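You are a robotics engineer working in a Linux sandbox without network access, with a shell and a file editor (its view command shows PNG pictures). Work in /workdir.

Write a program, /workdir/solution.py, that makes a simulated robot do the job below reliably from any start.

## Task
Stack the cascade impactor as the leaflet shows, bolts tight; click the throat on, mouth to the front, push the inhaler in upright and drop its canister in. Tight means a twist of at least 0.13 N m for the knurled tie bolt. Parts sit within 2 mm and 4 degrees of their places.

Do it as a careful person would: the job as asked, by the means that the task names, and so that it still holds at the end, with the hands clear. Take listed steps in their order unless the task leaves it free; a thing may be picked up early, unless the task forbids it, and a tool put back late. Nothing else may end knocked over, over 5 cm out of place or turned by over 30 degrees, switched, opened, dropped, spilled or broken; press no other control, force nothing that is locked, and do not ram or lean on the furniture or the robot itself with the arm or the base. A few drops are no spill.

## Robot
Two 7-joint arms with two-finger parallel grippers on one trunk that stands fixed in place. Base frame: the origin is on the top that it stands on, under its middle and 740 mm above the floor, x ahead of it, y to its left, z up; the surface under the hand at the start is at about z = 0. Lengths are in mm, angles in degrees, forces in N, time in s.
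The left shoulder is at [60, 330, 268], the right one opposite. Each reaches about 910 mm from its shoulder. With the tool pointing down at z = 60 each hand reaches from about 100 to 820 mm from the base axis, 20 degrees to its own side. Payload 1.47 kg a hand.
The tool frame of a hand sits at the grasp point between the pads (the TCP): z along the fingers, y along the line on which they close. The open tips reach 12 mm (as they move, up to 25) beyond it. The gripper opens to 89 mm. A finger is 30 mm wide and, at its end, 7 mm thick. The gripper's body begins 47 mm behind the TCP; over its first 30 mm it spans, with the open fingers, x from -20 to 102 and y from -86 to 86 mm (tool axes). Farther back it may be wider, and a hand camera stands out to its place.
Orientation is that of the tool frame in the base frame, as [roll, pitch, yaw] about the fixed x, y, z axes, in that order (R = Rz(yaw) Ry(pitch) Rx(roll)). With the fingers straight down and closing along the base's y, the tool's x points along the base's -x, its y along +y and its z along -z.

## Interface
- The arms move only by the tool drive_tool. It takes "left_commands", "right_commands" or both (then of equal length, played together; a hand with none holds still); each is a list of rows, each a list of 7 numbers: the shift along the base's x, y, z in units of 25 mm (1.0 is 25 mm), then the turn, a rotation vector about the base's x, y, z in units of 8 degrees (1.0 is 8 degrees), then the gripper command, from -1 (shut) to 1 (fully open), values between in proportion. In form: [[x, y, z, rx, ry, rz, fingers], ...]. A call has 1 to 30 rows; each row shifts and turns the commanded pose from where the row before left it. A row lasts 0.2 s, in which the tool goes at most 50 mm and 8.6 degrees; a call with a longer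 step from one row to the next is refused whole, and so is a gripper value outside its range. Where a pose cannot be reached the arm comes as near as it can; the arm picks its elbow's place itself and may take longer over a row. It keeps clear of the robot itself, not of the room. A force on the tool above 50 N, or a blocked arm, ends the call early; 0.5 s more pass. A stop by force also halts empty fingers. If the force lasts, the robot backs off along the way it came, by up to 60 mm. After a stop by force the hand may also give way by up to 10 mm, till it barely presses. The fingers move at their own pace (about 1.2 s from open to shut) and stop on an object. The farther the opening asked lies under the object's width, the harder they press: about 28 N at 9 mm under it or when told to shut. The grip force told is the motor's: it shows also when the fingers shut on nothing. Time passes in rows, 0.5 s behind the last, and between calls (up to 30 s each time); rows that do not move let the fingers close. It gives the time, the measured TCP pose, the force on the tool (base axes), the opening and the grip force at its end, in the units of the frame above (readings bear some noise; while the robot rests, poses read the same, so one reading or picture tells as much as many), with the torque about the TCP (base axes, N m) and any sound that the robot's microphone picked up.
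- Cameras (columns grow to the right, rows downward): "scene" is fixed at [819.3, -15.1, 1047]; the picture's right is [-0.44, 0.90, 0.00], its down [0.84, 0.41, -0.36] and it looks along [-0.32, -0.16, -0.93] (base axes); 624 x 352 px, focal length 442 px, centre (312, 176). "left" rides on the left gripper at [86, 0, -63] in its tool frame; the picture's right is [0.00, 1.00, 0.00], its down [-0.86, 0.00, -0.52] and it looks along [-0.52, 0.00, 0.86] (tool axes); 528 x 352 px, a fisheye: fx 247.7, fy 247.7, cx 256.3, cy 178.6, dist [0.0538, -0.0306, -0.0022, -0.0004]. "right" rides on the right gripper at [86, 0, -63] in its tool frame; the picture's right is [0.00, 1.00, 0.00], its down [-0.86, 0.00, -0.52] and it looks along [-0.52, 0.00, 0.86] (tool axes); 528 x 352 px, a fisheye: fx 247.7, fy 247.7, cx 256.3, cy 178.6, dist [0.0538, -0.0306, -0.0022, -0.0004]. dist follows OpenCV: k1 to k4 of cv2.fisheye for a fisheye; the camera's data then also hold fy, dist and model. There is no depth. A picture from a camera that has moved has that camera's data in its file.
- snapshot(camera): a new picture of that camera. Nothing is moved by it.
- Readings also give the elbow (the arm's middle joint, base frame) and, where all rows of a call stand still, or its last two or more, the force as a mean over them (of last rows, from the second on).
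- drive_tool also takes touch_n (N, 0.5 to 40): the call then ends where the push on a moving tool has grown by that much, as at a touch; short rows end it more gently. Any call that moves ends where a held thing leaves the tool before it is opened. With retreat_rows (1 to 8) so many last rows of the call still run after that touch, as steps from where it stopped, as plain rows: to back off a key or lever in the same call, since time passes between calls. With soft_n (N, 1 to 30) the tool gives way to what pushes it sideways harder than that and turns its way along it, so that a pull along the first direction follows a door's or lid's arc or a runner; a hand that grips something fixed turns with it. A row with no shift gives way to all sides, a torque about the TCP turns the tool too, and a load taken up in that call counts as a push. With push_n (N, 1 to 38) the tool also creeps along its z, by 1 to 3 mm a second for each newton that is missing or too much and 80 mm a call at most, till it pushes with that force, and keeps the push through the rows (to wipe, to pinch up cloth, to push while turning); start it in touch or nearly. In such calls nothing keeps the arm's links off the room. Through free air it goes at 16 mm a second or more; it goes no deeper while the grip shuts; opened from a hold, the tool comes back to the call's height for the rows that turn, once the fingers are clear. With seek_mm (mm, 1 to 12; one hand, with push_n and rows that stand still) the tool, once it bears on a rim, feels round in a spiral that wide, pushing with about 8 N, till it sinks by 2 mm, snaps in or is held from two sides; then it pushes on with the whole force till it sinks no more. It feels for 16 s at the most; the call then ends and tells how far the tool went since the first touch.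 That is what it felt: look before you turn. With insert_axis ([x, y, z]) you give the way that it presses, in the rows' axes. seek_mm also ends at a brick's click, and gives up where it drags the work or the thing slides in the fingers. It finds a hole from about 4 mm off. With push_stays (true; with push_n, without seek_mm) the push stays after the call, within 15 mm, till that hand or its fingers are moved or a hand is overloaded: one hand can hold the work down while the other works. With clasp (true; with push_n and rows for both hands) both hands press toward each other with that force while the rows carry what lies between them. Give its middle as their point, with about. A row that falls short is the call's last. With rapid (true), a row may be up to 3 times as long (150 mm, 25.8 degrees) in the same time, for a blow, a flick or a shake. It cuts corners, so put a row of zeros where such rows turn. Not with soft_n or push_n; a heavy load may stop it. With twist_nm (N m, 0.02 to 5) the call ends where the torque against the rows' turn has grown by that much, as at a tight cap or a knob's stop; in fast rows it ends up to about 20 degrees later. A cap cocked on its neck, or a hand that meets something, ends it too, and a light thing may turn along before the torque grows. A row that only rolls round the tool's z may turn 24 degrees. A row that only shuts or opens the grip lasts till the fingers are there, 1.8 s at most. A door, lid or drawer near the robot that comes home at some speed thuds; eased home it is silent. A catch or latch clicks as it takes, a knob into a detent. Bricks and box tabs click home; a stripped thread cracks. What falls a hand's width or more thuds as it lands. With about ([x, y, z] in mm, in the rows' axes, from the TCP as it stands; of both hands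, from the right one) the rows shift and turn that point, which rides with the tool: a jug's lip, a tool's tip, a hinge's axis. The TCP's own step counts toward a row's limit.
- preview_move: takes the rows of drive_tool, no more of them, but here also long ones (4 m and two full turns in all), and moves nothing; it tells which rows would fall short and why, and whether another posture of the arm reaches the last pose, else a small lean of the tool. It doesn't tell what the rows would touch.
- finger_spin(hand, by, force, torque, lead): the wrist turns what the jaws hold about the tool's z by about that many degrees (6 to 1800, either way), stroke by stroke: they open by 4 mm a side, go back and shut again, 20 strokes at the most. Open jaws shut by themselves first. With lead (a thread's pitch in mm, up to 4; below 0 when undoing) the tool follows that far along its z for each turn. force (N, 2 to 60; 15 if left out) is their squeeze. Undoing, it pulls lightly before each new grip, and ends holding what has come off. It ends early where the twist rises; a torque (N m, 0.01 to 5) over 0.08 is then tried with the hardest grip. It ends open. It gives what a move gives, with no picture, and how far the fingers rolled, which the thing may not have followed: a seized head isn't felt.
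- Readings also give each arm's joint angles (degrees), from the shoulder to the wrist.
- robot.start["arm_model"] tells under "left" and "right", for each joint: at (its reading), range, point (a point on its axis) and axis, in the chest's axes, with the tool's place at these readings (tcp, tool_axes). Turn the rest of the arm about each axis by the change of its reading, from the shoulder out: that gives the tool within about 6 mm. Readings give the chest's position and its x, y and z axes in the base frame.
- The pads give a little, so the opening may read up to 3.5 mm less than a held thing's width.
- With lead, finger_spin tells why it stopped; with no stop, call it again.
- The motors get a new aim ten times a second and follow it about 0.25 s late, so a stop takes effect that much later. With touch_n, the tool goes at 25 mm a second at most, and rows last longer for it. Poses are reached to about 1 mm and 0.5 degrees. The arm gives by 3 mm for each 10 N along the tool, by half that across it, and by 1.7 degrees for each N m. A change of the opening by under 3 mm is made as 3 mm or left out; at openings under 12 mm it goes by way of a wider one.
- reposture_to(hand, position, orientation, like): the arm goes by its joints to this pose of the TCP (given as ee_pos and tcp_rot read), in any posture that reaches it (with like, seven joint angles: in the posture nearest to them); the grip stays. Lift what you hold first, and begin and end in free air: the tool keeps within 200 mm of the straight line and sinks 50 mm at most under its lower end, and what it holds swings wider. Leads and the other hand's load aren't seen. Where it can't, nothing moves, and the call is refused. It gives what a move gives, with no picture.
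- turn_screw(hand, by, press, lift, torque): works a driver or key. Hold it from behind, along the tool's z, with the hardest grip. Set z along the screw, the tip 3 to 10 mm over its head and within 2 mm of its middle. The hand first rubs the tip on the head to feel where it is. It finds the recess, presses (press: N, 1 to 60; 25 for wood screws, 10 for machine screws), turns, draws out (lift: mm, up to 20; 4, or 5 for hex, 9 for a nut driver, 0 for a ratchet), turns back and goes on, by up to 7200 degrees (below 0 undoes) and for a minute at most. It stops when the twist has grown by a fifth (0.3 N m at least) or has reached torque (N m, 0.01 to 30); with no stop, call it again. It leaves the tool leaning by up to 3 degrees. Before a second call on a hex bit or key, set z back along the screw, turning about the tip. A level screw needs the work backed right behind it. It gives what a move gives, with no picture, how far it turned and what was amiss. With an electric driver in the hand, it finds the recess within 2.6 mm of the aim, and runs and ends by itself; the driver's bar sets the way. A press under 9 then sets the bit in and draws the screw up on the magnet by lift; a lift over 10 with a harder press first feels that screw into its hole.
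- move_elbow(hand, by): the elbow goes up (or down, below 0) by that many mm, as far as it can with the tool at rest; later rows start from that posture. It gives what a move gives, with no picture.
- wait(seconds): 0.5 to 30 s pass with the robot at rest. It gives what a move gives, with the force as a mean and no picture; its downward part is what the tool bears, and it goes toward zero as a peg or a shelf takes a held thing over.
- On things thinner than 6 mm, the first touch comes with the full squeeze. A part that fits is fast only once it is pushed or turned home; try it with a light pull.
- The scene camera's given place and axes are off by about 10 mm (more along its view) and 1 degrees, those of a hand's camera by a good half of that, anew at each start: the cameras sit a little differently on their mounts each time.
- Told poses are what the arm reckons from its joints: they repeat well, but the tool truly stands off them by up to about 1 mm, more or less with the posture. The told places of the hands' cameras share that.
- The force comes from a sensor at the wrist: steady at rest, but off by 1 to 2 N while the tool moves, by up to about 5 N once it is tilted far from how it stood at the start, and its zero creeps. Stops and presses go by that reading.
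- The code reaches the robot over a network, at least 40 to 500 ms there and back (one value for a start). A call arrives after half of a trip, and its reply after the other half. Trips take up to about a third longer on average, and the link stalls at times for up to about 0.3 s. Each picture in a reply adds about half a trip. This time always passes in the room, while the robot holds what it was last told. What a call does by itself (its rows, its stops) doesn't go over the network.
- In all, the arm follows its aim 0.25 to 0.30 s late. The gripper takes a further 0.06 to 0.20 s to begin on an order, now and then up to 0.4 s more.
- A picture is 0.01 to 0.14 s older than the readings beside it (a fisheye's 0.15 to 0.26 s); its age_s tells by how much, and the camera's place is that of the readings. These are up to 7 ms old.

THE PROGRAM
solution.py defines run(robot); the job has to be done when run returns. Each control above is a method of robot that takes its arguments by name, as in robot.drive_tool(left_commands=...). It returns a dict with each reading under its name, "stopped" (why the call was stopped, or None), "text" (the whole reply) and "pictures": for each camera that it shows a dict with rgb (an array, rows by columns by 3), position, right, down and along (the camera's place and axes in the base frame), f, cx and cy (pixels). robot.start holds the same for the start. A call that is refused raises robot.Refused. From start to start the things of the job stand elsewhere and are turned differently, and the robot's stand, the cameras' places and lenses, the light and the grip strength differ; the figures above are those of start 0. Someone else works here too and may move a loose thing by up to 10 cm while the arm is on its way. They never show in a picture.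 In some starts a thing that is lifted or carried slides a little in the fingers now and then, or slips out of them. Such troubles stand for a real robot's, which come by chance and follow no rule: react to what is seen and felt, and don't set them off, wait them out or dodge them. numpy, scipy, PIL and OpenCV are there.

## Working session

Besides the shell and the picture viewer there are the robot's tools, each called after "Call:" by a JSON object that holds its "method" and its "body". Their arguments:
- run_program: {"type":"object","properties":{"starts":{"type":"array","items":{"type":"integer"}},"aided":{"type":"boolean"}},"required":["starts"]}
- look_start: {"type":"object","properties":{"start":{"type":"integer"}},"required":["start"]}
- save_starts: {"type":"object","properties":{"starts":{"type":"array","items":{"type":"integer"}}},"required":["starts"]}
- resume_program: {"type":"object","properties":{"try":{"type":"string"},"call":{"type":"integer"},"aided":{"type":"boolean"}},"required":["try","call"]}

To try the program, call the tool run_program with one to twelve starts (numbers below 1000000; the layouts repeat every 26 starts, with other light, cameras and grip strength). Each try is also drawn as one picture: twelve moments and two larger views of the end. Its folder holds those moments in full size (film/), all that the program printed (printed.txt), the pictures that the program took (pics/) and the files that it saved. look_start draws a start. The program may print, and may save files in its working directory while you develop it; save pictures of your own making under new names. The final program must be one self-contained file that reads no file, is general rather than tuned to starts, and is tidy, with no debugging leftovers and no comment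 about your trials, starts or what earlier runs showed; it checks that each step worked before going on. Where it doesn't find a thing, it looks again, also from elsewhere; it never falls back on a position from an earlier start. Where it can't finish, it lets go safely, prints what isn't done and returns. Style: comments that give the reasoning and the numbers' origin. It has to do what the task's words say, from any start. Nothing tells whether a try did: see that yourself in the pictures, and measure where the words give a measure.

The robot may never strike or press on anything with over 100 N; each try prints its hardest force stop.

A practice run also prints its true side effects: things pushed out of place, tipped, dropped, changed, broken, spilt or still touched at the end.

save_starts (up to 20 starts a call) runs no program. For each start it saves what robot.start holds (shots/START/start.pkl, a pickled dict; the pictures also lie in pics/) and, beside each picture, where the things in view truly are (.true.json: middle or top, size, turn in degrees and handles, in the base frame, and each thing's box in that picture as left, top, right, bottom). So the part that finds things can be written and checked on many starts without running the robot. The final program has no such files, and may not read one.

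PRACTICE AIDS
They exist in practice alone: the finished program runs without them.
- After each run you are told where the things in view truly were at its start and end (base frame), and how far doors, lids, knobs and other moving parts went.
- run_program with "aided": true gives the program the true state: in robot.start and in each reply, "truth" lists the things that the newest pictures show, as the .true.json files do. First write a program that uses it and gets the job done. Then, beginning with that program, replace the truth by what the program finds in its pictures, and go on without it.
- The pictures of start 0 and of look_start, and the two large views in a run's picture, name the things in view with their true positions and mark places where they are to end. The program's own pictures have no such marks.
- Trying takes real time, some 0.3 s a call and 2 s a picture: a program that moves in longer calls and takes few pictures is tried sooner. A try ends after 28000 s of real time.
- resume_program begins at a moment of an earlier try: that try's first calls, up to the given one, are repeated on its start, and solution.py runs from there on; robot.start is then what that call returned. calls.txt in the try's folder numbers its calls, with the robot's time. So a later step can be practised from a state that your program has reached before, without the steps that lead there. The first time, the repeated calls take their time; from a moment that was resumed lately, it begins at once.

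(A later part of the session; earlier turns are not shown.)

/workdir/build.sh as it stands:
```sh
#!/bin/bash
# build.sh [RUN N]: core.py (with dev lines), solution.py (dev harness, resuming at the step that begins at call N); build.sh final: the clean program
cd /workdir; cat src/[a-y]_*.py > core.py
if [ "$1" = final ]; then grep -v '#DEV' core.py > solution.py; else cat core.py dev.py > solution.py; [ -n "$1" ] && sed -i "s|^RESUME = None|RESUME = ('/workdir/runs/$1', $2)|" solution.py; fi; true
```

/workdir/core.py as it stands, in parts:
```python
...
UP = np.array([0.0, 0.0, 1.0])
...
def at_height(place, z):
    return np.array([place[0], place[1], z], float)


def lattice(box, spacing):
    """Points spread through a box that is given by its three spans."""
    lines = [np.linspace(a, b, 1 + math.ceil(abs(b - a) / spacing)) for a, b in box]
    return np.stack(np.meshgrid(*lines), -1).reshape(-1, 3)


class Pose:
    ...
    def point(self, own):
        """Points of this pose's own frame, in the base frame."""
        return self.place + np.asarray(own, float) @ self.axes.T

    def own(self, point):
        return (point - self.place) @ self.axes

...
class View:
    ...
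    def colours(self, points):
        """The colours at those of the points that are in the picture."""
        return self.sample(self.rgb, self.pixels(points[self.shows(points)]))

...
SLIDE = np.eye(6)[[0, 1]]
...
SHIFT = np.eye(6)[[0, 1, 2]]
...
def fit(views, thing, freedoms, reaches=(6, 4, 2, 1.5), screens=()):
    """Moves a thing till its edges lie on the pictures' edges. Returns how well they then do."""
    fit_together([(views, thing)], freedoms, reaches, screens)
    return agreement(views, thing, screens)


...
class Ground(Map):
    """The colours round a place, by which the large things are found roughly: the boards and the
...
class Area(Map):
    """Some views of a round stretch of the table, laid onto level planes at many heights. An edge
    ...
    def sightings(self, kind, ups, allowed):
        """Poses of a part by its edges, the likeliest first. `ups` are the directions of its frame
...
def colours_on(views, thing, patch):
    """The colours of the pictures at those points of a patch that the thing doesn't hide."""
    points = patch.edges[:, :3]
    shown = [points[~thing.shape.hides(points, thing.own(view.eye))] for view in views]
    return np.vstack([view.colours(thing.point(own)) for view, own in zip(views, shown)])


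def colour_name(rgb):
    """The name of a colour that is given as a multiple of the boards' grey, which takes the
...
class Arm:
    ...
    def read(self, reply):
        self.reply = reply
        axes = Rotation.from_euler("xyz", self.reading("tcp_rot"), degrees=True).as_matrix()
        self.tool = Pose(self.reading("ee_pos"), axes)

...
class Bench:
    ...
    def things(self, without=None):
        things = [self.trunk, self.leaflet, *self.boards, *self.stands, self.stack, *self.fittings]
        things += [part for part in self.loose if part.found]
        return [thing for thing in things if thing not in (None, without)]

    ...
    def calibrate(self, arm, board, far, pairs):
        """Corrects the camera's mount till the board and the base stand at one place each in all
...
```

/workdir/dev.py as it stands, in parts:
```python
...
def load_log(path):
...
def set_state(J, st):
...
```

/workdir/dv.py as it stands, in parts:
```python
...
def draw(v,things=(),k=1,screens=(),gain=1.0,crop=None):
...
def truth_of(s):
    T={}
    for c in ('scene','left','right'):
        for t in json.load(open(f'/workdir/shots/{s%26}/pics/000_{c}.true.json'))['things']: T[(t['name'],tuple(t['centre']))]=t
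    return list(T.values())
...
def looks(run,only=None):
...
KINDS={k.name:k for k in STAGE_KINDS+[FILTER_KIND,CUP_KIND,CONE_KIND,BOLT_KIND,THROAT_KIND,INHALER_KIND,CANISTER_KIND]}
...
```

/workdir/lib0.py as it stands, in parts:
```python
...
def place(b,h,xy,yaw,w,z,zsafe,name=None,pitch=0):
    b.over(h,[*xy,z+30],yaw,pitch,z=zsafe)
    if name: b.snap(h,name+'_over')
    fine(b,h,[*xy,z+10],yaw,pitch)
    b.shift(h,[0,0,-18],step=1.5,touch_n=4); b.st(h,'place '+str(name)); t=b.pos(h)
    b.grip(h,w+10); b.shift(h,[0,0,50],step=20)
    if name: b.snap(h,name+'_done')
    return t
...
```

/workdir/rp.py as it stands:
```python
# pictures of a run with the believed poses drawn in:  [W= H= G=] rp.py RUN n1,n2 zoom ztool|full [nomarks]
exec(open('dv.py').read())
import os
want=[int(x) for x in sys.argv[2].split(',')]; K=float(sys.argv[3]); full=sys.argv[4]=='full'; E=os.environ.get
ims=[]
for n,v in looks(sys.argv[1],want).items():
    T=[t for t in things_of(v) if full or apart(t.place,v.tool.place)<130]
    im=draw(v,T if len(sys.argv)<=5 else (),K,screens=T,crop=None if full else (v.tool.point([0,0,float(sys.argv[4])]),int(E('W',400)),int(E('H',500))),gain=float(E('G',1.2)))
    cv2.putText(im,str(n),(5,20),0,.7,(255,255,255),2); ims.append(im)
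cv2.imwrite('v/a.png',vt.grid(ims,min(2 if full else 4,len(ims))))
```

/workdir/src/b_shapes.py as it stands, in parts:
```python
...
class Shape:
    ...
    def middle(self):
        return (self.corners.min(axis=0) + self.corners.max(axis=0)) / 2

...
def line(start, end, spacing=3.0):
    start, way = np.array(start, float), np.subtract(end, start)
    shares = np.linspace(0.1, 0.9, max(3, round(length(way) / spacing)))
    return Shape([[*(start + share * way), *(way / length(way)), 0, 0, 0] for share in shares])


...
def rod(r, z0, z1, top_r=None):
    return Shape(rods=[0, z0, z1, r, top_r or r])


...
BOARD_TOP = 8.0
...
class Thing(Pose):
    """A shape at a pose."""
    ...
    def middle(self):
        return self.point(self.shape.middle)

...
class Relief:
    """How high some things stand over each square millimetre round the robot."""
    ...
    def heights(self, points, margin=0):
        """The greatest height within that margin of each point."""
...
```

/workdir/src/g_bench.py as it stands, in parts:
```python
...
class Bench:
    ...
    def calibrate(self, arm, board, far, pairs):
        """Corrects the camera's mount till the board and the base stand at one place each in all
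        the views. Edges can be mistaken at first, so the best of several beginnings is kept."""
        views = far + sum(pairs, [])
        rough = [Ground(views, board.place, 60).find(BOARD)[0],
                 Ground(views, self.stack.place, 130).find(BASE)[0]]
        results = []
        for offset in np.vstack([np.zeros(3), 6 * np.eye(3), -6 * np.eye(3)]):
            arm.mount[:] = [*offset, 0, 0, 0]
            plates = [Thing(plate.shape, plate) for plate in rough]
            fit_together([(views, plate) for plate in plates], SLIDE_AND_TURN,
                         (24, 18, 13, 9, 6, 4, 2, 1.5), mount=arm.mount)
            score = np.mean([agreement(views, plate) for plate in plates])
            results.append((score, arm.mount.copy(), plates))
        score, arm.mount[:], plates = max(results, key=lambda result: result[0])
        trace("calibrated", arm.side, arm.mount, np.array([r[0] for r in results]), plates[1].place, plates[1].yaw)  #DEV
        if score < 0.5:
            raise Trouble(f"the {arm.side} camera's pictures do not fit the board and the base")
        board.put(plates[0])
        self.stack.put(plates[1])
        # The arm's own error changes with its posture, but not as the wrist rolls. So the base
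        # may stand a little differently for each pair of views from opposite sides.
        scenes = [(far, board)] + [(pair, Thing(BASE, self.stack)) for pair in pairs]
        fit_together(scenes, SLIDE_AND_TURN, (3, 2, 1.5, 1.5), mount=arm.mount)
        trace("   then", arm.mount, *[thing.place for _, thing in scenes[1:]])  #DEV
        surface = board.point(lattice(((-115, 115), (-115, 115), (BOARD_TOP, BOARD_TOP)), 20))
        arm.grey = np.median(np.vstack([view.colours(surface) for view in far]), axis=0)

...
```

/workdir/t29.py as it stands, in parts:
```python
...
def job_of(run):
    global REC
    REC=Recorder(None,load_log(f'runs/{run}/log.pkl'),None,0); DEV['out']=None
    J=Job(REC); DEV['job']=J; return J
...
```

```bash
cd /workdir; cat > t32.py <<'E'
exec(open('dv.py').read())
run,side,a,b=sys.argv[1],sys.argv[2],int(sys.argv[3]),int(sys.argv[4])
L=load_log(f'runs/{run}/log.pkl')
for n,(name,args,r) in enumerate(L):
    if a<=n<=b and name!='snapshot' and side+'_joint angles' in r and (n==0 or side in str(list(args))+str(args.get('hand'))):
        print(n,name,len(args.get(side+'_commands',[])),r['clock'],np.array(r[side+'_ee_pos']).round(),np.array(r[side+'_tcp_rot']).round(),np.array(r[side+'_joint angles']).round(),np.array(r[side+'_elbow']).round())
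E
python3 t32.py 034_start109 right 0 75; python3 t32.py 034_start107 right 0 66
```

```text
0 start 0 0.0 [ 351. -302.  334.] [-180.    0.  180.] [  71.  -54.  -38.  129.  -31.   97. -138.] [  20. -543.  472.]
1 drive_tool 13 5.6 [ 430. -431.  330.] [-180.    0.   95.] [ 52. -34. -50. 118. -26.  86. -86.] [   8. -462.  530.]
2 move_elbow 0 7.1 [ 430. -430.  330.] [-180.    0.   95.] [ 24. -23. -32. 119. -12.  81. -99.] [   6. -384.  556.]
21 drive_tool 6 55.8 [ 518. -354.  265.] [180.  -0. 104.] [  30.   -4.  -32.  115.   -2.   69. -105.] [  95. -342.  563.]
23 drive_tool 16 60.4 [ 545. -376.  265.] [-180.    0.   -5.] [ 25.   3. -31. 108.   2.  70.  -1.] [ 124. -330.  559.]
25 drive_tool 16 65.1 [ 516. -393.  265.] [-180.    0. -115.] [ 21.  -4. -28. 115.  -2.  68. 109.] [  93. -344.  563.]
27 drive_tool 10 68.5 [ 553. -125.  241.] [180.   0. -66.] [ 39.  12. -18. 100.   4.  68.  86.] [ 158. -272.  543.]
28 drive_tool 2 69.8 [ 554. -127.  180.] [180.   0. -66.] [ 38.  15. -17. 107.   6.  59.  84.] [ 168. -265.  538.]
30 drive_tool 24 76.0 [ 542. -100.  180.] [-180.    0.  114.] [ 21.  15.   5. 106.  -2.  59. -87.] [ 176. -281.  538.]
32 drive_tool 5 78.4 [ 545. -106.   94.] [-180.   -0.  114.] [ 22.  22.   2. 112.  -1.  46. -89.] [ 204. -268.  521.]
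34 drive_tool 24 84.7 [ 551. -119.   95.] [-180.    0.  -66.] [ 47.  24. -26. 112.  14.  47.  80.] [ 186. -228.  518.]
36 drive_tool 17 102.2 [ 429. -430.  330.] [-180.    0. -104.] [ 33. -26. -39. 119. -16.  82. 104.] [   3. -407.  550.]
58 drive_tool 13 143.3 [ 442. -439.   97.] [180.  -0. -15.] [ 69. -15. -86. 142. -23.  41.  16.] [  83. -416.  552.]
59 move_elbow 0 144.6 [ 442. -439.   96.] [180.  -0. -15.] [ 67. -11. -84. 142. -17.  40.  12.] [  89. -396.  557.]
61 drive_tool 1 146.2 [ 443. -440.   63.] [-180.    0.  -15.] [  91.  -14. -108.  142.  -22.   36.   15.] [ 111. -416.  549.]
63 drive_tool 1 147.8 [ 441. -440.   57.] [-180.    0.  -15.] [  92.  -15. -110.  143.  -24.   35.   17.] [ 113. -420.  547.]
64 drive_tool 1 148.8 [ 443. -441.   58.] [180.   0. -15.] [  93.  -14. -111.  142.  -25.   35.   18.] [ 114. -419.  547.]
65 drive_tool 1 149.9 [ 442. -439.   57.] [180.  -0. -15.] [  93.  -14. -111.  143.  -25.   34.   17.] [ 113. -419.  547.]
66 drive_tool 5 151.8 [ 442. -441.   34.] [-180.    0.  -15.] [ 100.  -19. -119.  142.  -32.   32.   22.] [ 126. -442.  536.]
67 drive_tool 1 154.0 [ 442. -441.   34.] [-180.    0.  -15.] [ 100.  -19. -119.  142.  -32.   32.   22.] [ 126. -442.  536.]
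69 drive_tool 22 159.8 [ 547. -114.   88.] [-180.    0.   61.] [ 149.  -43. -116.  109.  -45.   59.   -8.] [ 269. -400.  467.]
70 move_elbow 0 161.3 [ 546. -114.   88.] [-180.    0.   61.] [ 166.  -29. -138.  111.  -25.   49.  -20.] [ 239. -340.  506.]
71 drive_tool 1 162.3 [ 547. -113.   85.] [-180.    0.   61.] [ 166.  -29. -138.  111.  -25.   49.  -20.] [ 241. -340.  504.]
73 drive_tool 4 164.6 [ 548. -113.   55.] [-180.    0.   61.] [ 162.  -36. -134.  111.  -35.   48.  -14.] [ 263. -357.  484.]
74 drive_tool 1 165.6 [ 549. -114.   53.] [-180.    0.   61.] [ 161.  -37. -132.  111.  -36.   49.  -13.] [ 266. -361.  481.]
75 drive_tool 1 166.7 [ 548. -113.   54.] [-180.    0.   61.] [ 161.  -37. -132.  111.  -36.   49.  -13.] [ 265. -360.  481.]
0 start 0 0.0 [ 449. -408.  309.] [180.   0. 180.] [-40. -18.  24. 120.   7.  76. 162.] [  40. -285.  562.]
1 drive_tool 9 4.5 [ 430. -429.  329.] [-180.    0. -125.] [-32. -20.  14. 119.   5.  80. 106.] [  25. -292.  561.]
19 drive_tool 6 45.2 [ 533. -358.  265.] [ 180.   -0. -111.] [-26.  -0.  23. 111.   0.  69. 108.] [ 111. -332.  561.]
21 drive_tool 16 49.1 [ 561. -338.  265.] [180.   0.  -1.] [-24.   5.  24. 105.  -2.  70.   2.] [ 136. -340.  556.]
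23 drive_tool 16 53.1 [ 533. -319.  265.] [180.   0. 109.] [ -23.   -1.   24.  112.    0.   69. -108.] [ 109. -327.  562.]
25 drive_tool 9 55.6 [539. -94. 240.] [-180.    0.  115.] [-10.  15.  41. 100. -11.  69. -81.] [ 179. -316.  540.]
26 drive_tool 2 56.6 [539. -92. 180.] [-180.   -0.  115.] [ -9.  19.  39. 106. -13.  60. -79.] [ 196. -318.  532.]
28 drive_tool 24 62.1 [ 552. -118.  180.] [180.   0. -65.] [ 11.  16.  14. 106.  -4.  59.  91.] [ 183. -294.  537.]
30 drive_tool 5 63.9 [ 548. -114.   94.] [180.   0. -65.] [ 10.  22.  15. 112.  -8.  47.  94.] [ 213. -290.  520.]
32 drive_tool 24 69.4 [541. -97.  95.] [180.  -0. 115.] [-16.  29.  46. 111. -27.  50. -71.] [ 239. -341.  505.]
33 move_elbow 0 70.7 [542. -98.  95.] [180.  -0. 115.] [  6.  23.  21. 112. -10.  47. -82.] [ 216. -294.  519.]
35 drive_tool 17 87.2 [ 430. -431.  330.] [180.   0.  74.] [-15. -18.   0. 119.  -0.  80. -89.] [  18. -318.  563.]
64 drive_tool 13 126.4 [ 443. -419.   97.] [180.   0. -15.] [-23.  -2.  10. 143.   0.  39.   2.] [ 103. -338.  563.]
```

```bash
cd /workdir; python3 rp.py 034_start109 222,231 3 30; cp v/a.png v/b.png; python3 rp.py 034_start108 61,63 2.5 50; python3 -c "
import cv2,numpy as np
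a,b=cv2.imread('v/a.png'),cv2.imread('v/b.png'); cv2.imwrite('v/a.png',np.hstack([a,b]))"
```

```text
(no output)
```

View /workdir/v/a.png

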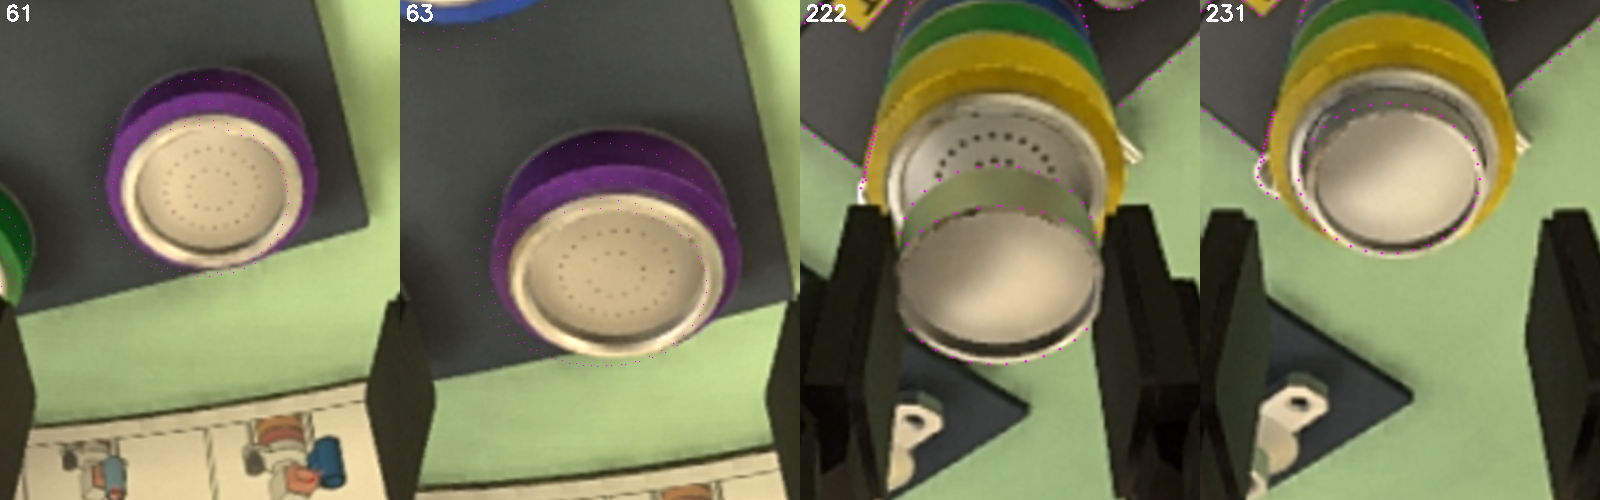

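```bash
cd /workdir; cat > t30.py <<'E'
exec(open('t29.py').read().split("if __name__")[0])
run=sys.argv[1]
J=job_of(run)
V=list(looks(run,range(1,40)).values())
set_state(J,V[-1].state)
for arm in J.arms:
    far=[v for v in V if v.side==arm.side and v.tool.place[2]>220]
    for v in V:
        if v.side==arm.side: v.mount=arm.mount
    pairs=[[v for v in V if v.side==arm.side and abs(v.tool.place[2]-z)<30] for z in (180,95)]
    J.calibrate(arm,J.boards[arm.side=='right'],far,pairs)
V=[v for v in V if v.tool.place[2]>220]
areas=[Area(arm,[v for v in V if v.side==arm.side],board.place,170,1) for arm,board in zip(J.arms,J.boards)]
part=J.stages[0]
relief=Relief(J.things())
for area in areas[1:]:
    allowed = np.zeros(area.edges.shape, bool)
    level = np.abs(area.levels - BOARD_TOP - part.shape.middle[2]).argmin()
    allowed[level] = relief.heights(area.xy, 10) == BOARD_TOP
    for thing,score in itertools.islice(area.sightings(part.kind,[UP],allowed),8):
        t=Thing(part.shape,Pose(at_height(thing.place,8),thing.axes))
        a=fit(area.views,t,SLIDE,(3,2,1.5))
        c=np.percentile(colours_on(area.views,t,part.kind.colours[0][0])/area.arm.grey,20,0)
        print(area.arm.side,thing.place,round(score,2),t.place,round(a,2),c,np.array(colorsys.rgb_to_hsv(*c)),colour_name(c),area.arm.grey)
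E
python3 t30.py 034_start111;  python3 rp.py 034_start111 20,22,24 1.5 full
```

```text
[0 0] calibrated left [ 1.9  -1.37 -1.48 -0.17 -0.31  0.67] [0.79 0.78 0.78 0.79 0.79 0.79 0.78] [ 501.86 -104.16    0.  ] 11.88
[0 0]    then [ 0.48 -2.01 -1.66 -0.33  0.15 -0.26] [ 501.79 -103.79    0.  ] [ 501.94 -103.97    0.  ]
[0 0] calibrated right [-0.85 -4.65 -0.66 -0.13 -0.1   0.19] [0.77 0.77 0.77 0.77 0.76 0.76 0.76] [ 503.87 -104.21    0.  ] 11.56
[0 0]    then [-2.61 -3.85 -1.24  0.11  0.44 -0.15] [ 503.49 -103.86    0.  ] [ 504.   -104.34    0.  ]
right [ 522.02 -350.61    7.35] 0.83 [ 521.3  -351.49    8.  ] 0.72 [1.4  0.53 0.38] [0.02 0.73 1.4 ] red [57.86 55.94 46.33]
right [ 528.02 -264.61    7.35] 0.83 [ 526.93 -264.98    8.  ] 0.71 [1.77 1.42 0.4 ] [0.12 0.78 1.77] yellow [57.86 55.94 46.33]
right [ 441.02 -256.61    7.35] 0.8 [ 439.78 -257.93    8.  ] 0.76 [1.84 0.92 0.41] [0.06 0.78 1.84] orange [57.86 55.94 46.33]
right [ 434.02 -344.61    7.35] 0.8 [ 434.64 -344.19    8.  ] 0.72 [0.52 1.   0.58] [0.36 0.48 1.  ] green [57.86 55.94 46.33]
right [ 514.02 -436.61    7.35] 0.79 [ 514.42 -437.89    8.  ] 0.68 [0.59 0.8  1.17] [0.61 0.5  1.17] blue [57.86 55.94 46.33]
right [ 426.02 -429.61    7.35] 0.77 [ 424.2  -429.43    8.  ] 0.74 [0.96 0.64 1.  ] [0.82 0.36 1.  ] grey [57.86 55.94 46.33]Traceback (most recent call last):
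  File "/workdir/rp.py", line 10, in <module>
    cv2.imwrite('v/a.png',vt.grid(ims,min(2 if full else 4,len(ims))))
                          ~~~~~~~^^^^^^^^^^^^^^^^^^^^^^^^^^^^^^^^^^^^
  File "/workdir/vt.py", line 40, in grid
    while len(ims)%n: ims.append(ims[0]*0)
          ~~~~~~~~^~
ZeroDivisionError: integer modulo by zero
```

```bash
cd /workdir; cat > t33.py <<'E'
# colour statistics of the standing parts in survey pictures
exec(open('t29.py').read().split("if __name__")[0])
import collections
S=collections.defaultdict(list)
for run in '024_start11 024_start2 024_start6 031_start101 031_start102 031_start103 031_start105 034_start107 034_start108 034_start109'.split():
    J=job_of(run); st=load_log(f'runs/{run}/states.pkl')[1][3]; set_state(J,st)
    V=[v for v in looks(run,range(1,40)).values() if v.step=='find the parts' and v.tool.place[2]>220]
    for p in J.loose:
        arm=p.finder; views=[v for v in V if v.side==arm.side]
        for k,(patch,names) in enumerate(p.kind.colours):
            c=colours_on(views,p,patch)/arm.grey
            S[p.kind.name,k].append(np.r_[colorsys.rgb_to_hsv(*np.percentile(c,20,0)),colorsys.rgb_to_hsv(*np.percentile(c,50,0))]*[360,1,1,360,1,1])
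for k,v in S.items():
    v=np.array(v); print(k,v.min(0),np.median(v,0),v.max(0))
E
python3 t33.py
```

```text
('purple stage', 0) [278.     0.44   1.04 282.16   0.39   1.28] [282.48   0.49   1.14 286.4    0.46   1.35] [288.27   0.54   1.21 289.73   0.5    1.51]
('blue stage', 0) [223.5    0.56   1.24 222.65   0.49   1.54] [225.05   0.58   1.31 225.76   0.57   1.58] [228.68   0.64   1.46 228.34   0.61   1.72]
('green stage', 0) [125.12   0.53   1.   119.42   0.41   1.36] [126.22   0.55   1.11 124.3    0.5    1.41] [128.96   0.62   1.21 126.01   0.55   1.51]
('yellow stage', 0) [42.47  0.69  1.8  45.46  0.67  2.61] [45.26  0.77  1.97 46.1   0.72  2.74] [46.51  0.8   2.34 47.97  0.75  3.01]
('orange stage', 0) [18.99  0.73  1.67 19.46  0.69  2.3 ] [20.45  0.8   1.9  21.01  0.75  2.43] [22.44  0.85  2.05 22.53  0.78  2.67]
('red stage', 0) [4.11 0.73 1.57 3.2  0.65 1.9 ] [5.5  0.78 1.61 4.99 0.72 1.98] [7.22 0.82 1.74 5.87 0.75 2.05]
('cone', 0) [19.47  0.14  2.36 15.31  0.11  2.64] [33.13  0.24  2.74 31.29  0.22  3.13] [34.99  0.27  4.19 36.29  0.26  4.51]
('throat', 0) [10.24  0.74  2.98 10.2   0.73  3.22] [10.97  0.76  3.33 10.82  0.75  3.54] [11.63  0.77  3.57 11.26  0.75  3.76]
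('inhaler', 0) [198.27   0.58   1.27 200.88   0.56   1.47] [201.3    0.62   1.36 204.49   0.59   1.55] [203.59   0.65   1.45 206.34   0.62   1.81]
('bolt', 0) [21.94  0.2   0.68 19.    0.17  0.92] [29.48  0.23  0.95 29.57  0.23  1.1 ] [36.03  0.3   1.23 34.44  0.3   1.36]
('canister', 0) [16.77  0.13  2.66 11.69  0.05  3.07] [30.35  0.2   3.18 28.56  0.16  3.89] [ 31.72   0.22   3.47 259.6    0.19   4.23]
('filter', 0) [24.33  0.04  3.25 20.07  0.04  3.26] [29.8   0.21  4.01 30.13  0.21  4.22] [355.56   0.24   4.25 323.11   0.24   4.35]
('filter', 1) [28.54  0.12  0.21 25.82  0.17  0.45] [36.72  0.33  0.41 34.52  0.28  0.57] [41.82  0.53  0.55 41.18  0.34  0.86]
('cup', 0) [16.36  0.08  2.67  3.37  0.05  2.86] [29.5   0.15  3.04 28.52  0.16  3.36] [35.63  0.22  3.55 37.59  0.24  3.92]
```

```bash
cd /workdir; sed -i 's/fit_together(scenes, SLIDE_AND_TURN, (3, 2, 1.5, 1.5), mount=arm.mount)/fit_together(scenes, SLIDE, (3, 2, 1.5, 1.5), mount=arm.mount)/' src/g_bench.py; ./build.sh; cat > t34.py <<'E'
exec(open('t29.py').read().split("if __name__")[0])
for run in sys.argv[1:]:
  print(run)
  J=job_of(run)
  A=list(looks(run).values()); V=[v for v in A if v.step=='find the parts']
  set_state(J,V[-1].state)
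  for arm in J.arms:
    far=[v for v in V if v.side==arm.side and v.tool.place[2]>220]
    for v in A:
        if v.side==arm.side: v.mount=arm.mount
    pairs=[[v for v in V if v.side==arm.side and abs(v.tool.place[2]-z)<30] for z in (180,95)]
    J.calibrate(arm,J.boards[arm.side=='right'],far,pairs)
    G=Ground(far,J.boards[0].place*0+[540,-100,0],100)
    pts=J.stack.point(lattice(((60,80),(-60,60),(0,0)),10))
    print('table',np.array(colorsys.rgb_to_hsv(*np.median(np.vstack([v.colours(pts) for v in far]),0)/arm.grey))*[360,1,1])
    out=[]
    for v in A:
        if v.side==arm.side and v.held is not None:
            n,p,_=v.parts[v.held]; t=Thing(KINDS[n].shape,p); s=fit([v],t,SLIDE); out.append([*v.tool.own(t.place)[:2],s])
    print(np.array(out).T)
E
python3 t34.py 034_start107 034_start108 034_start109 034_start111
```

```text
034_start107
[0 0] calibrated left [-6.13 -4.7   4.51 -0.79 -0.65 -0.49] [0.77 0.77 0.77 0.77 0.77 0.77 0.77] [ 545.12 -105.94    0.  ] -16.92
[0 0]    then [-5.44 -6.04  3.16 -1.06 -0.89 -0.29] [ 545.07 -106.49    0.  ] [ 544.87 -105.75    0.  ]
table [75.81  0.3   2.83]
[[1.42 1.42 1.3 ]
 [1.25 1.13 1.12]
 [0.87 0.9  0.95]]
[0 0] calibrated right [ 1.97 -3.53 -2.33 -0.44  0.28  0.76] [0.77 0.77 0.77 0.77 0.77 0.77 0.78] [ 545.75 -105.39    0.  ] -16.84
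[0 0]    then [ 3.   -3.42 -2.24 -0.39 -0.07  0.6 ] [ 546.51 -105.35    0.  ] [ 545.58 -105.46    0.  ]
table [83.74  0.24  3.13]
[]
034_start108
[0 0] calibrated left [-0.11 -3.87 -3.98 -0.1   0.42  0.22] [0.76 0.76 0.76 0.76 0.76 0.76 0.76] [528.49 -94.23   0.  ] 1.03
[0 0]    then [-0.73 -4.29 -4.72 -0.19  0.53  0.31] [528.48 -93.79   0.  ] [528.54 -93.82   0.  ]
table [72.35  0.3   2.34]
[[-1.07 -1.06]
 [-0.88 -0.9 ]
 [ 0.85  0.74]]
[0 0] calibrated right [ 0.38 -3.08 -1.47  0.05 -0.33  0.23] [0.82 0.82 0.82 0.82 0.82 0.82 0.82] [528.15 -95.13   0.  ] 0.93
[0 0]    then [ 0.87 -4.58 -2.11 -0.32 -0.44  0.19] [528.12 -95.07   0.  ] [528.27 -95.22   0.  ]
table [79.58  0.25  3.07]
[]
034_start109
[0 0] calibrated left [-1.53  6.18 -9.31  0.05  0.19  0.06] [0.87 0.87 0.87 0.87 0.87 0.87 0.87] [ 546.91 -113.05    0.  ] 1.12
[0 0]    then [-1.71  5.8  -9.59 -0.05  0.25  0.07] [ 547.07 -113.02    0.  ] [ 546.99 -112.88    0.  ]
table [72.55  0.31  2.8 ]
[[-0.45 -0.53 -0.18 -0.2 ]
 [-0.66 -0.59 -0.5  -0.56]
 [ 0.9   0.78  0.95  0.92]]
[0 0] calibrated right [-2.14  0.99 -4.6  -0.86  0.47 -0.09] [0.83 0.83 0.83 0.83 0.83 0.83 0.83] [ 547.2  -113.25    0.  ] 1.08
[0 0]    then [-2.32  0.25 -4.41 -1.04  0.52 -0.07] [ 547.08 -112.78    0.  ] [ 547.27 -113.29    0.  ]
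table [78.7   0.26  3.21]
[[ 0.17  0.13  0.12  0.08  0.22  0.18  0.35  0.56 -0.16 -0.27  1.28  1.35  0.19  0.13]
 [ 0.06  0.03 -0.09  0.11 -0.04 -0.12  0.25  0.06  0.06 -0.14  0.08  0.13 -0.32 -0.03]
 [ 0.84  0.85  0.87  0.79  0.88  0.88  0.74  0.68  0.85  0.83  0.92  0.86  0.84  0.84]]
034_start111
[0 0] calibrated left [ 1.9  -1.37 -1.48 -0.17 -0.31  0.67] [0.79 0.78 0.78 0.79 0.79 0.79 0.78] [ 501.86 -104.16    0.  ] 11.88
[0 0]    then [ 1.78 -1.93 -1.64 -0.32 -0.26  0.61] [ 501.73 -103.99    0.  ] [ 502.05 -104.11    0.  ]
table [68.66  0.3   2.89]
[]
[0 0] calibrated right [-0.85 -4.65 -0.66 -0.13 -0.1   0.19] [0.77 0.77 0.77 0.77 0.76 0.76 0.76] [ 503.87 -104.21    0.  ] 11.56
[0 0]    then [-1.67 -3.91 -1.27  0.1   0.17  0.34] [ 503.49 -103.89    0.  ] [ 503.99 -104.38    0.  ]
table [83.59  0.26  2.87]
[]
```

```bash
cd /workdir; python3 - <<'E'
exec(open('dv.py').read())
V=looks('034_start107'); print([(n,v.side,v.tool.place.round()) for n,v in V.items()])
ims=[]
for n in (9,16):
    v=V[min(V,key=lambda k:abs(k-n))]; ims.append(draw(v,(),3,gain=1.6)[450:])
cv2.imwrite('v/a.png',np.vstack(ims))
E
```

```text
[(3, 'left', array([510., 127., 266.])), (5, 'left', array([543., 133., 265.])), (7, 'left', array([525., 162., 265.])), (10, 'left', array([557., -88., 180.])), (13, 'left', array([ 540., -109.,  179.])), (15, 'left', array([ 543., -104.,   95.])), (17, 'left', array([553., -93.,  95.])), (20, 'right', array([ 533., -358.,  265.])), (22, 'right', array([ 561., -338.,  265.])), (24, 'right', array([ 533., -319.,  265.])), (27, 'right', array([539., -92., 180.])), (29, 'right', array([ 552., -118.,  180.])), (31, 'right', array([ 548., -114.,   94.])), (34, 'right', array([541., -98.,  95.])), (37, 'left', array([612., 189.,  99.])), (39, 'left', array([611.,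 189.,  56.])), (45, 'left', array([609., 188.,  38.])), (48, 'left', array([ 545., -103.,   90.])), (52, 'left', array([ 544., -106.,   91.])), (61, 'left', array([ 545., -105.,   81.])), (65, 'right', array([ 443., -419.,   96.]))]
```

View /workdir/v/a.png

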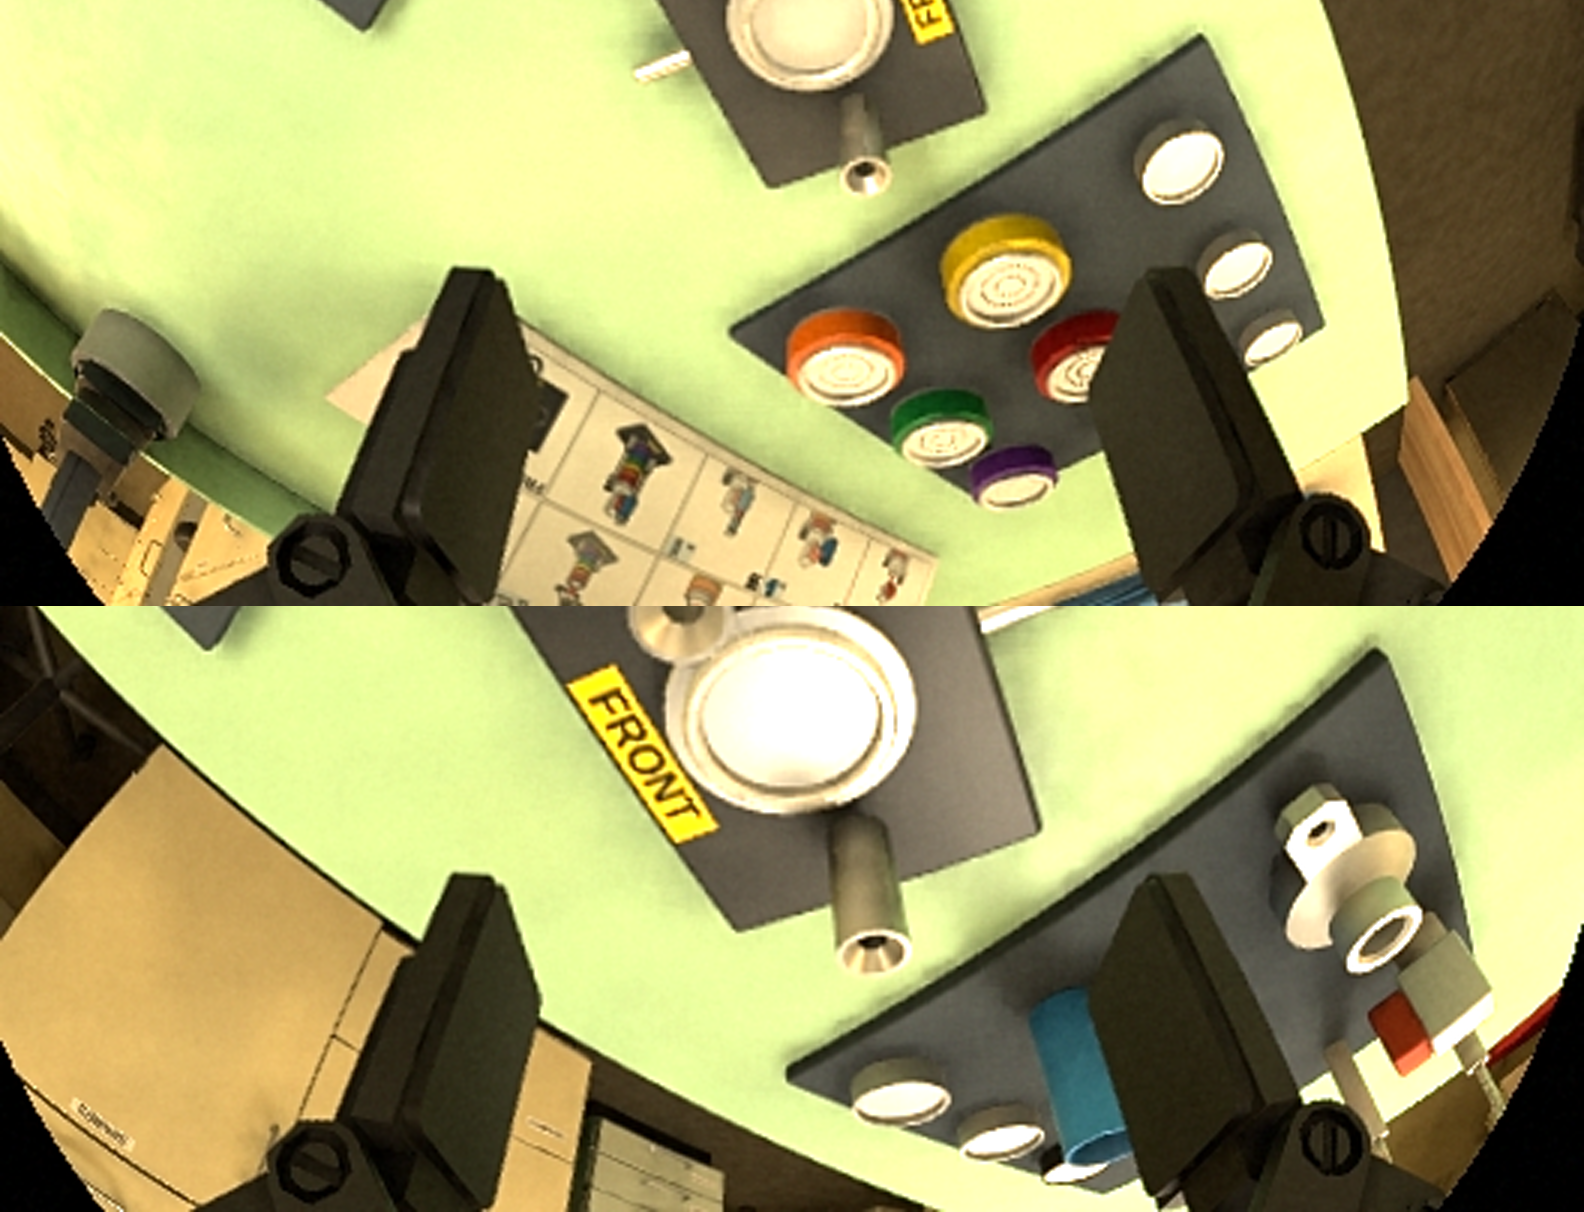

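```bash
cd /workdir; cat > t35.py <<'E'
exec(open('t29.py').read().split("if __name__")[0])
def fingers(q):
    x0,x1,y0,y1,z=q
    return sum((line((x1-1,s*y0,z),(x0+1,s*y0,z),2)+line((x1,s*(y0+.5),z),(x1,s*(y1-.5),z),1)+line((x0,s*y0,z-2),(x0,s*y0,z-30),2)+line((x1,s*y1,z-2),(x1,s*y1,z-10),2) for s in (-1,1)),rod(0.1,0,0.1))
if __name__=='__main__':
  R=[];ims=[]
  for run in '024_start11 024_start2 024_start6 031_start101 031_start102 031_start103 031_start105 034_start107 034_start108 034_start109 034_start111'.split():
    J=job_of(run)
    A=list(looks(run,range(200)).values()); V=[v for v in A if v.step=='find the parts']
    for arm in J.arms:
        W=[v for v in V if v.side==arm.side]
        if run>'034':
            set_state(J,V[-1].state)
            for v in A:
                if v.side==arm.side: v.mount=arm.mount
            _t=trace; trace=lambda *a:None
            J.calibrate(arm,J.boards[arm.side=='right'],[v for v in W if v.tool.place[2]>220],[[v for v in W if abs(v.tool.place[2]-z)<30] for z in (180,95)]); trace=_t
        out=[]
        for v in A:
            if v.side==arm.side and v.held is not None and v.parts[v.held][0][-3:] in ('cup','age','ter'):
                n,p,_=v.parts[v.held]; t=Thing(KINDS[n].shape,p); s=fit([v],t,SLIDE); out.append(v.tool.own(t.place)[1])
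        res=[]
        for v in W:
            v.clear[4:-4,4:-4]=1
            t=Thing(fingers([-15,15,44.4,51,12.3]),v.tool); s=fit([v],t,SHIFT,(8,6,4,2,1.5)); res.append([*v.tool.own(t.place),s])
        print(run,arm.side,np.median(res,0),np.std(res,0),'held y',np.round(np.median(out),2) if out else None,W[0].opening)
        if len(ims)<4: ims.append(draw(v,[t],4,gain=1.6)[900:1250,500:1700])
  cv2.imwrite('v/a.png',np.vstack(ims))
E
python3 t35.py
```

```text
024_start11 left [ 1.04  1.01 -1.76  0.92] [0.21 0.1  0.1  0.07] held y 1.05 88.8
024_start11 right [ 1.76  0.3  -2.7   0.87] [0.07 0.04 0.1  0.03] held y 0.34 88.8
024_start2 left [ 1.53 -2.   -3.94  0.97] [1.71 0.81 1.26 0.17] held y -1.9 88.8
024_start2 right [ 2.55  0.84 -4.02  0.88] [0.21 0.15 0.12 0.08] held y 0.76 88.8
024_start6 left [ 0.95 -0.02 -2.44  0.86] [0.25 0.05 0.1  0.06] held y -0.25 88.8
024_start6 right [ 1.5   0.46 -3.27  0.95] [0.04 0.04 0.02 0.02] held y 0.4 88.8
031_start101 left [ 1.77  0.23 -3.12  0.92] [0.14 0.03 0.06 0.05] held y 0.33 88.8
031_start101 right [ 2.07 -0.42 -3.09  0.95] [0.23 0.07 0.11 0.1 ] held y -0.47 88.8
031_start102 left [-0.45  0.71 -2.22  0.92] [0.17 0.02 0.06 0.02] held y 0.73 88.8
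031_start102 right [ 0.97  0.92 -4.52  0.93] [0.21 0.16 0.2  0.13] held y 0.8 88.8
031_start103 left [ 1.61 -0.73 -2.63  0.87] [0.15 0.08 0.14 0.04] held y -1.02 88.8
031_start103 right [ 2.76 -0.44 -3.08  0.96] [0.15 0.08 0.03 0.09] held y -0.49 88.8
031_start105 left [ 2.08  0.56 -2.25  0.86] [1.48 0.8  1.28 0.09] held y 0.56 88.7
031_start105 right [ 1.7   0.54 -2.37  0.92] [0.11 0.04 0.05 0.04] held y 0.48 88.7
034_start107 left [ 3.55  0.89 -2.7   0.88] [0.36 0.14 0.14 0.06] held y 1.13 88.8
034_start107 right [ 1.89  0.05 -2.35  0.89] [0.15 0.07 0.13 0.02] held y None 88.8
034_start108 left [ 1.23 -0.94 -4.3   0.87] [0.31 0.14 0.14 0.08] held y -0.89 88.8
034_start108 right [ 2.6  -0.13 -3.19  0.89] [0.16 0.06 0.12 0.03] held y None 88.8
034_start109 left [ 1.03 -0.47 -2.31  0.91] [0.12 0.02 0.06 0.05] held y -0.63 88.7
034_start109 right [ 2.29  0.08 -3.8   0.93] [0.12 0.02 0.08 0.08] held y 0.05 88.7
034_start111 left [ 1.23 -1.34 -3.28  0.91] [0.22 0.1  0.15 0.05] held y None 88.7
034_start111 right [ 1.38 -0.36 -4.03  0.92] [0.12 0.05 0.13 0.07] held y None 88.7
```

View /workdir/v/a.png

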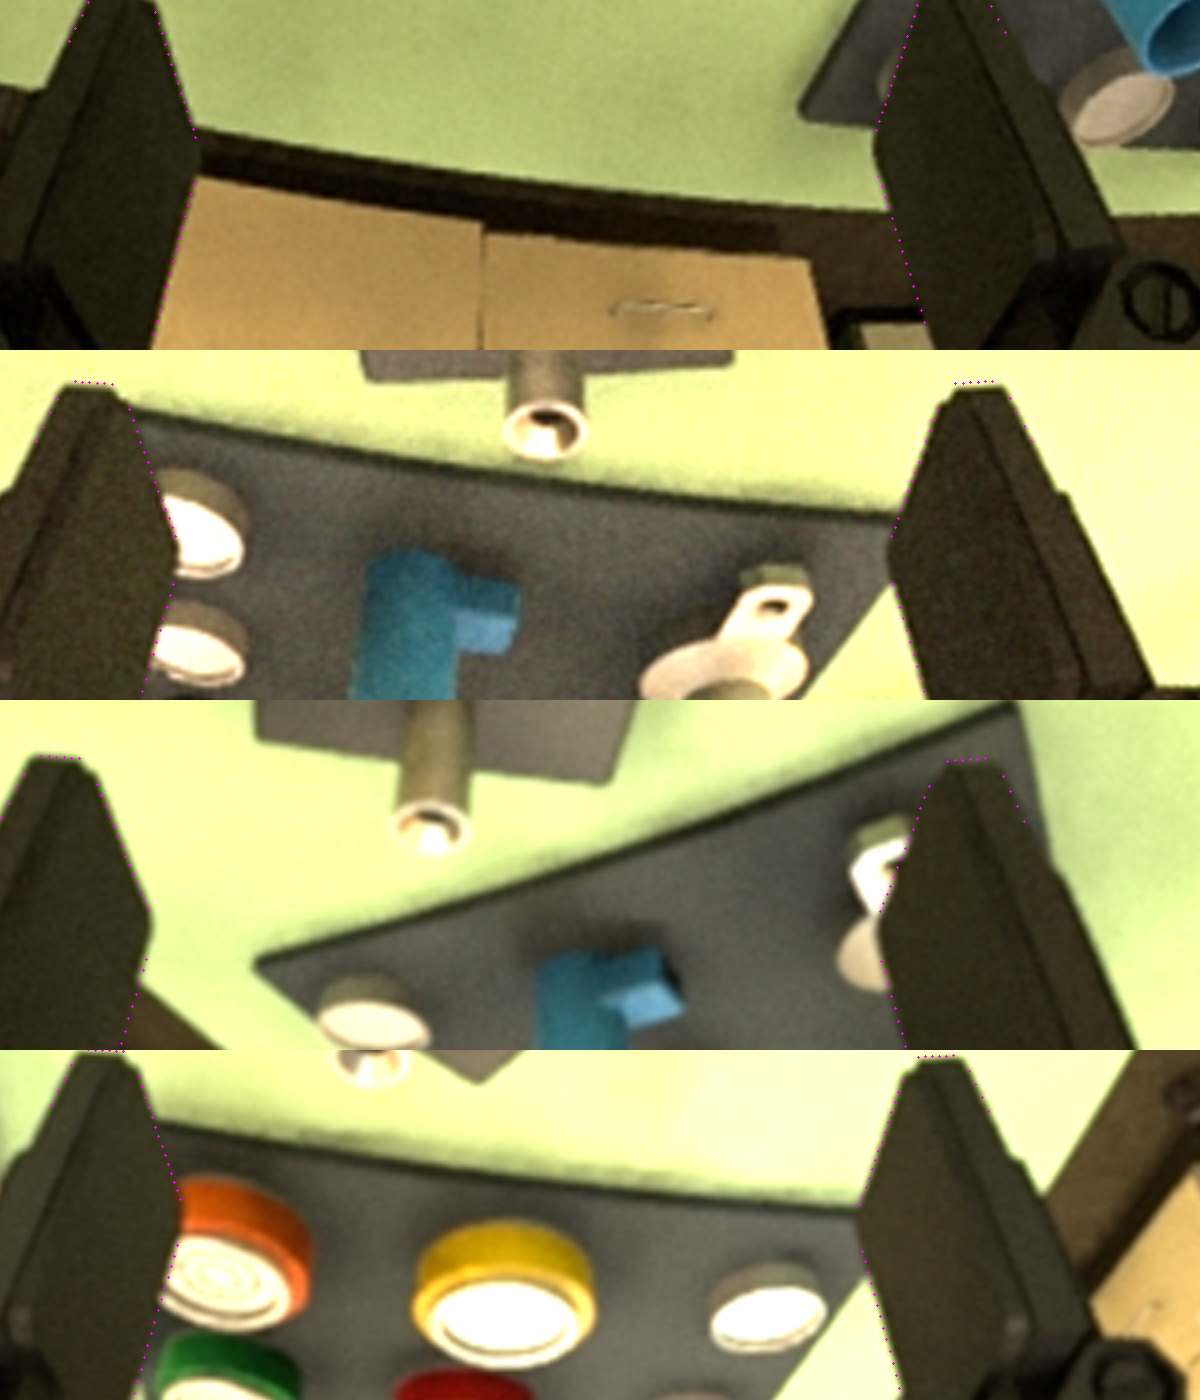

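```bash
cd /workdir; python3 - <<'E'
exec(open('dv.py').read())
import glob
for f in sorted(glob.glob('runs/*/log.pkl')):
    L=load_log(f)
    if L and isinstance(L[0],tuple) and 'truth' in L[0][2]:
        print(f,len(L),sum(1 for l in L if l[2].get('truth')),sum(l[0]=='snapshot' for l in L))
E
ls runs
```

```text
003_start0
004_start0
005_start0
006_start0
007_start0
008_start0
009_start0
010_start0
011_start0
012_start0
013_start0
014_start0
015_start0
016_start0
017_start0
017_start11
017_start17
017_start6
018_start0
018_start11
018_start17
018_start28
018_start39
018_start50
018_start6
018_start77
019_start0
019_start11
019_start2
019_start6
020_start11
021_start0
021_start11
021_start2
021_start6
022_start0
023_start11
024_start0
024_start11
024_start2
024_start6
025_start0
026_start0
027_start0
028_start0
029_start0
030_start101
030_start102
030_start103
030_start104
031_start101
031_start102
031_start103
031_start105
032_start101
033_start101
034_start107
034_start108
034_start109
034_start111
```

```bash
cd /workdir; cat xb.sh; cat exp2.py | head -30; python3 - <<'E'
exec(open('dv.py').read())
for s in (107,108,109,111):
    print(load_log(f'runs/034_start{s}/log.pkl')[0][2]['right_ee_pos'])
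print(json.dumps(truth_of(3)[:3]))
print(set(t['name'] for s in range(26) for t in truth_of(s)))
E
```

```text
#!/bin/bash
# xb.sh RUN N: experiment exp2.py from any call of a run
cd /workdir; cat src/[a-y]_*.py > core.py; cat core.py dev.py exp2.py > solution.py
sed -i "s|^RESUME = None|RESUME = ('/workdir/runs/$1', $2)|; s|^        resume_from(\*RESUME)|        DEV['out'] = None|; s|^    _flush()\$|    pass|; s|^        _flush()\$|        pass|" solution.py
def _run(robot):
    J=Job(robot); set_state(J,[s for s in load_log(RESUME[0]+'/states.pkl') if 'tighten' in s[2]][0][3])
    L=load_log(RESUME[0]+'/log.pkl')[:RESUME[1]+1]
    for a in J.arms:
        a.read([e[2] for e in L if a.side+'_ee_pos' in e[2]][-1])
    bolt=J.bolts[0]; arm=J.see_head(bolt); back=arm.tool
    def truth():
        arm.go(back.shifted([-40,-220,90]))
        T=robot.snapshot(camera='scene').get('truth')
        trace('truth',' '.join('%s %s y%s t%s %s'%(t['name'][-4:],t['centre'],t['yaw'],t['tilt'],t['foot_top_z']) for t in T if 'bolt' in t['name'] or 'cone' in t['name']))
        arm.go(back)
    truth()
    for angle in (100,200,270,270,270,100):
        J.reach_round(arm,bolt); J.wind_back(arm)
        zero=np.mean([arm.twist() for _ in range(3)]); arm.asked=0; arm.stand(3,soft_n=2); start=arm.roll_now(); out=[]; tw=0
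        for _ in range(12):
            left=angle-(start-arm.roll_now())
            if left<5: break
            s=arm.drive([[0,0,0,0,0,-5]]*min(30,round(left/5)),twist_nm=max(0.17-tw,0.04)); tw=arm.twist()-zero
            out.append('%.0f%s:%.2f'%(start-arm.roll_now(),'S' if s else '',tw))
        trace('stroke',' '.join(out))
        J.leave(arm); truth()
[448.9, -408.1, 308.8]
[425.2, -347.6, 301.2]
[350.8, -302.4, 333.6]
[311.5, -237.7, 374.0]
[{"name": "impactor base", "centre": [535.0, -103.0, 26.0], "size": [130.0, 112.0, 52.0], "yaw": 73.0, "tilt": 0, "foot_top_z": [0.0, 52.0], "box": [307, 148, 377, 204]}, {"name": "black filter cassette", "centre": [610.0, 189.0, 14.0], "size": [36.0, 36.0, 12.0], "yaw": 97.0, "tilt": 0, "foot_top_z": [8.0, 20.0], "box": [435, 193, 448, 207]}, {"name": "purple impactor stage", "centre": [446.0, -426.0, 19.0], "size": [54.0, 54.0, 22.0], "yaw": 90.0, "tilt": 0, "foot_top_z": [8.0, 31.0], "box": [162, 118, 193, 151]}]
{'test canister', 'collection cup', 'black filter cassette', 'purple impactor stage', 'blue impactor stage', 'impactor base', 'test inhaler', 'orange impactor stage', 'inlet cone', 'green impactor stage', 'yellow impactor stage', 'red impactor stage'}
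```

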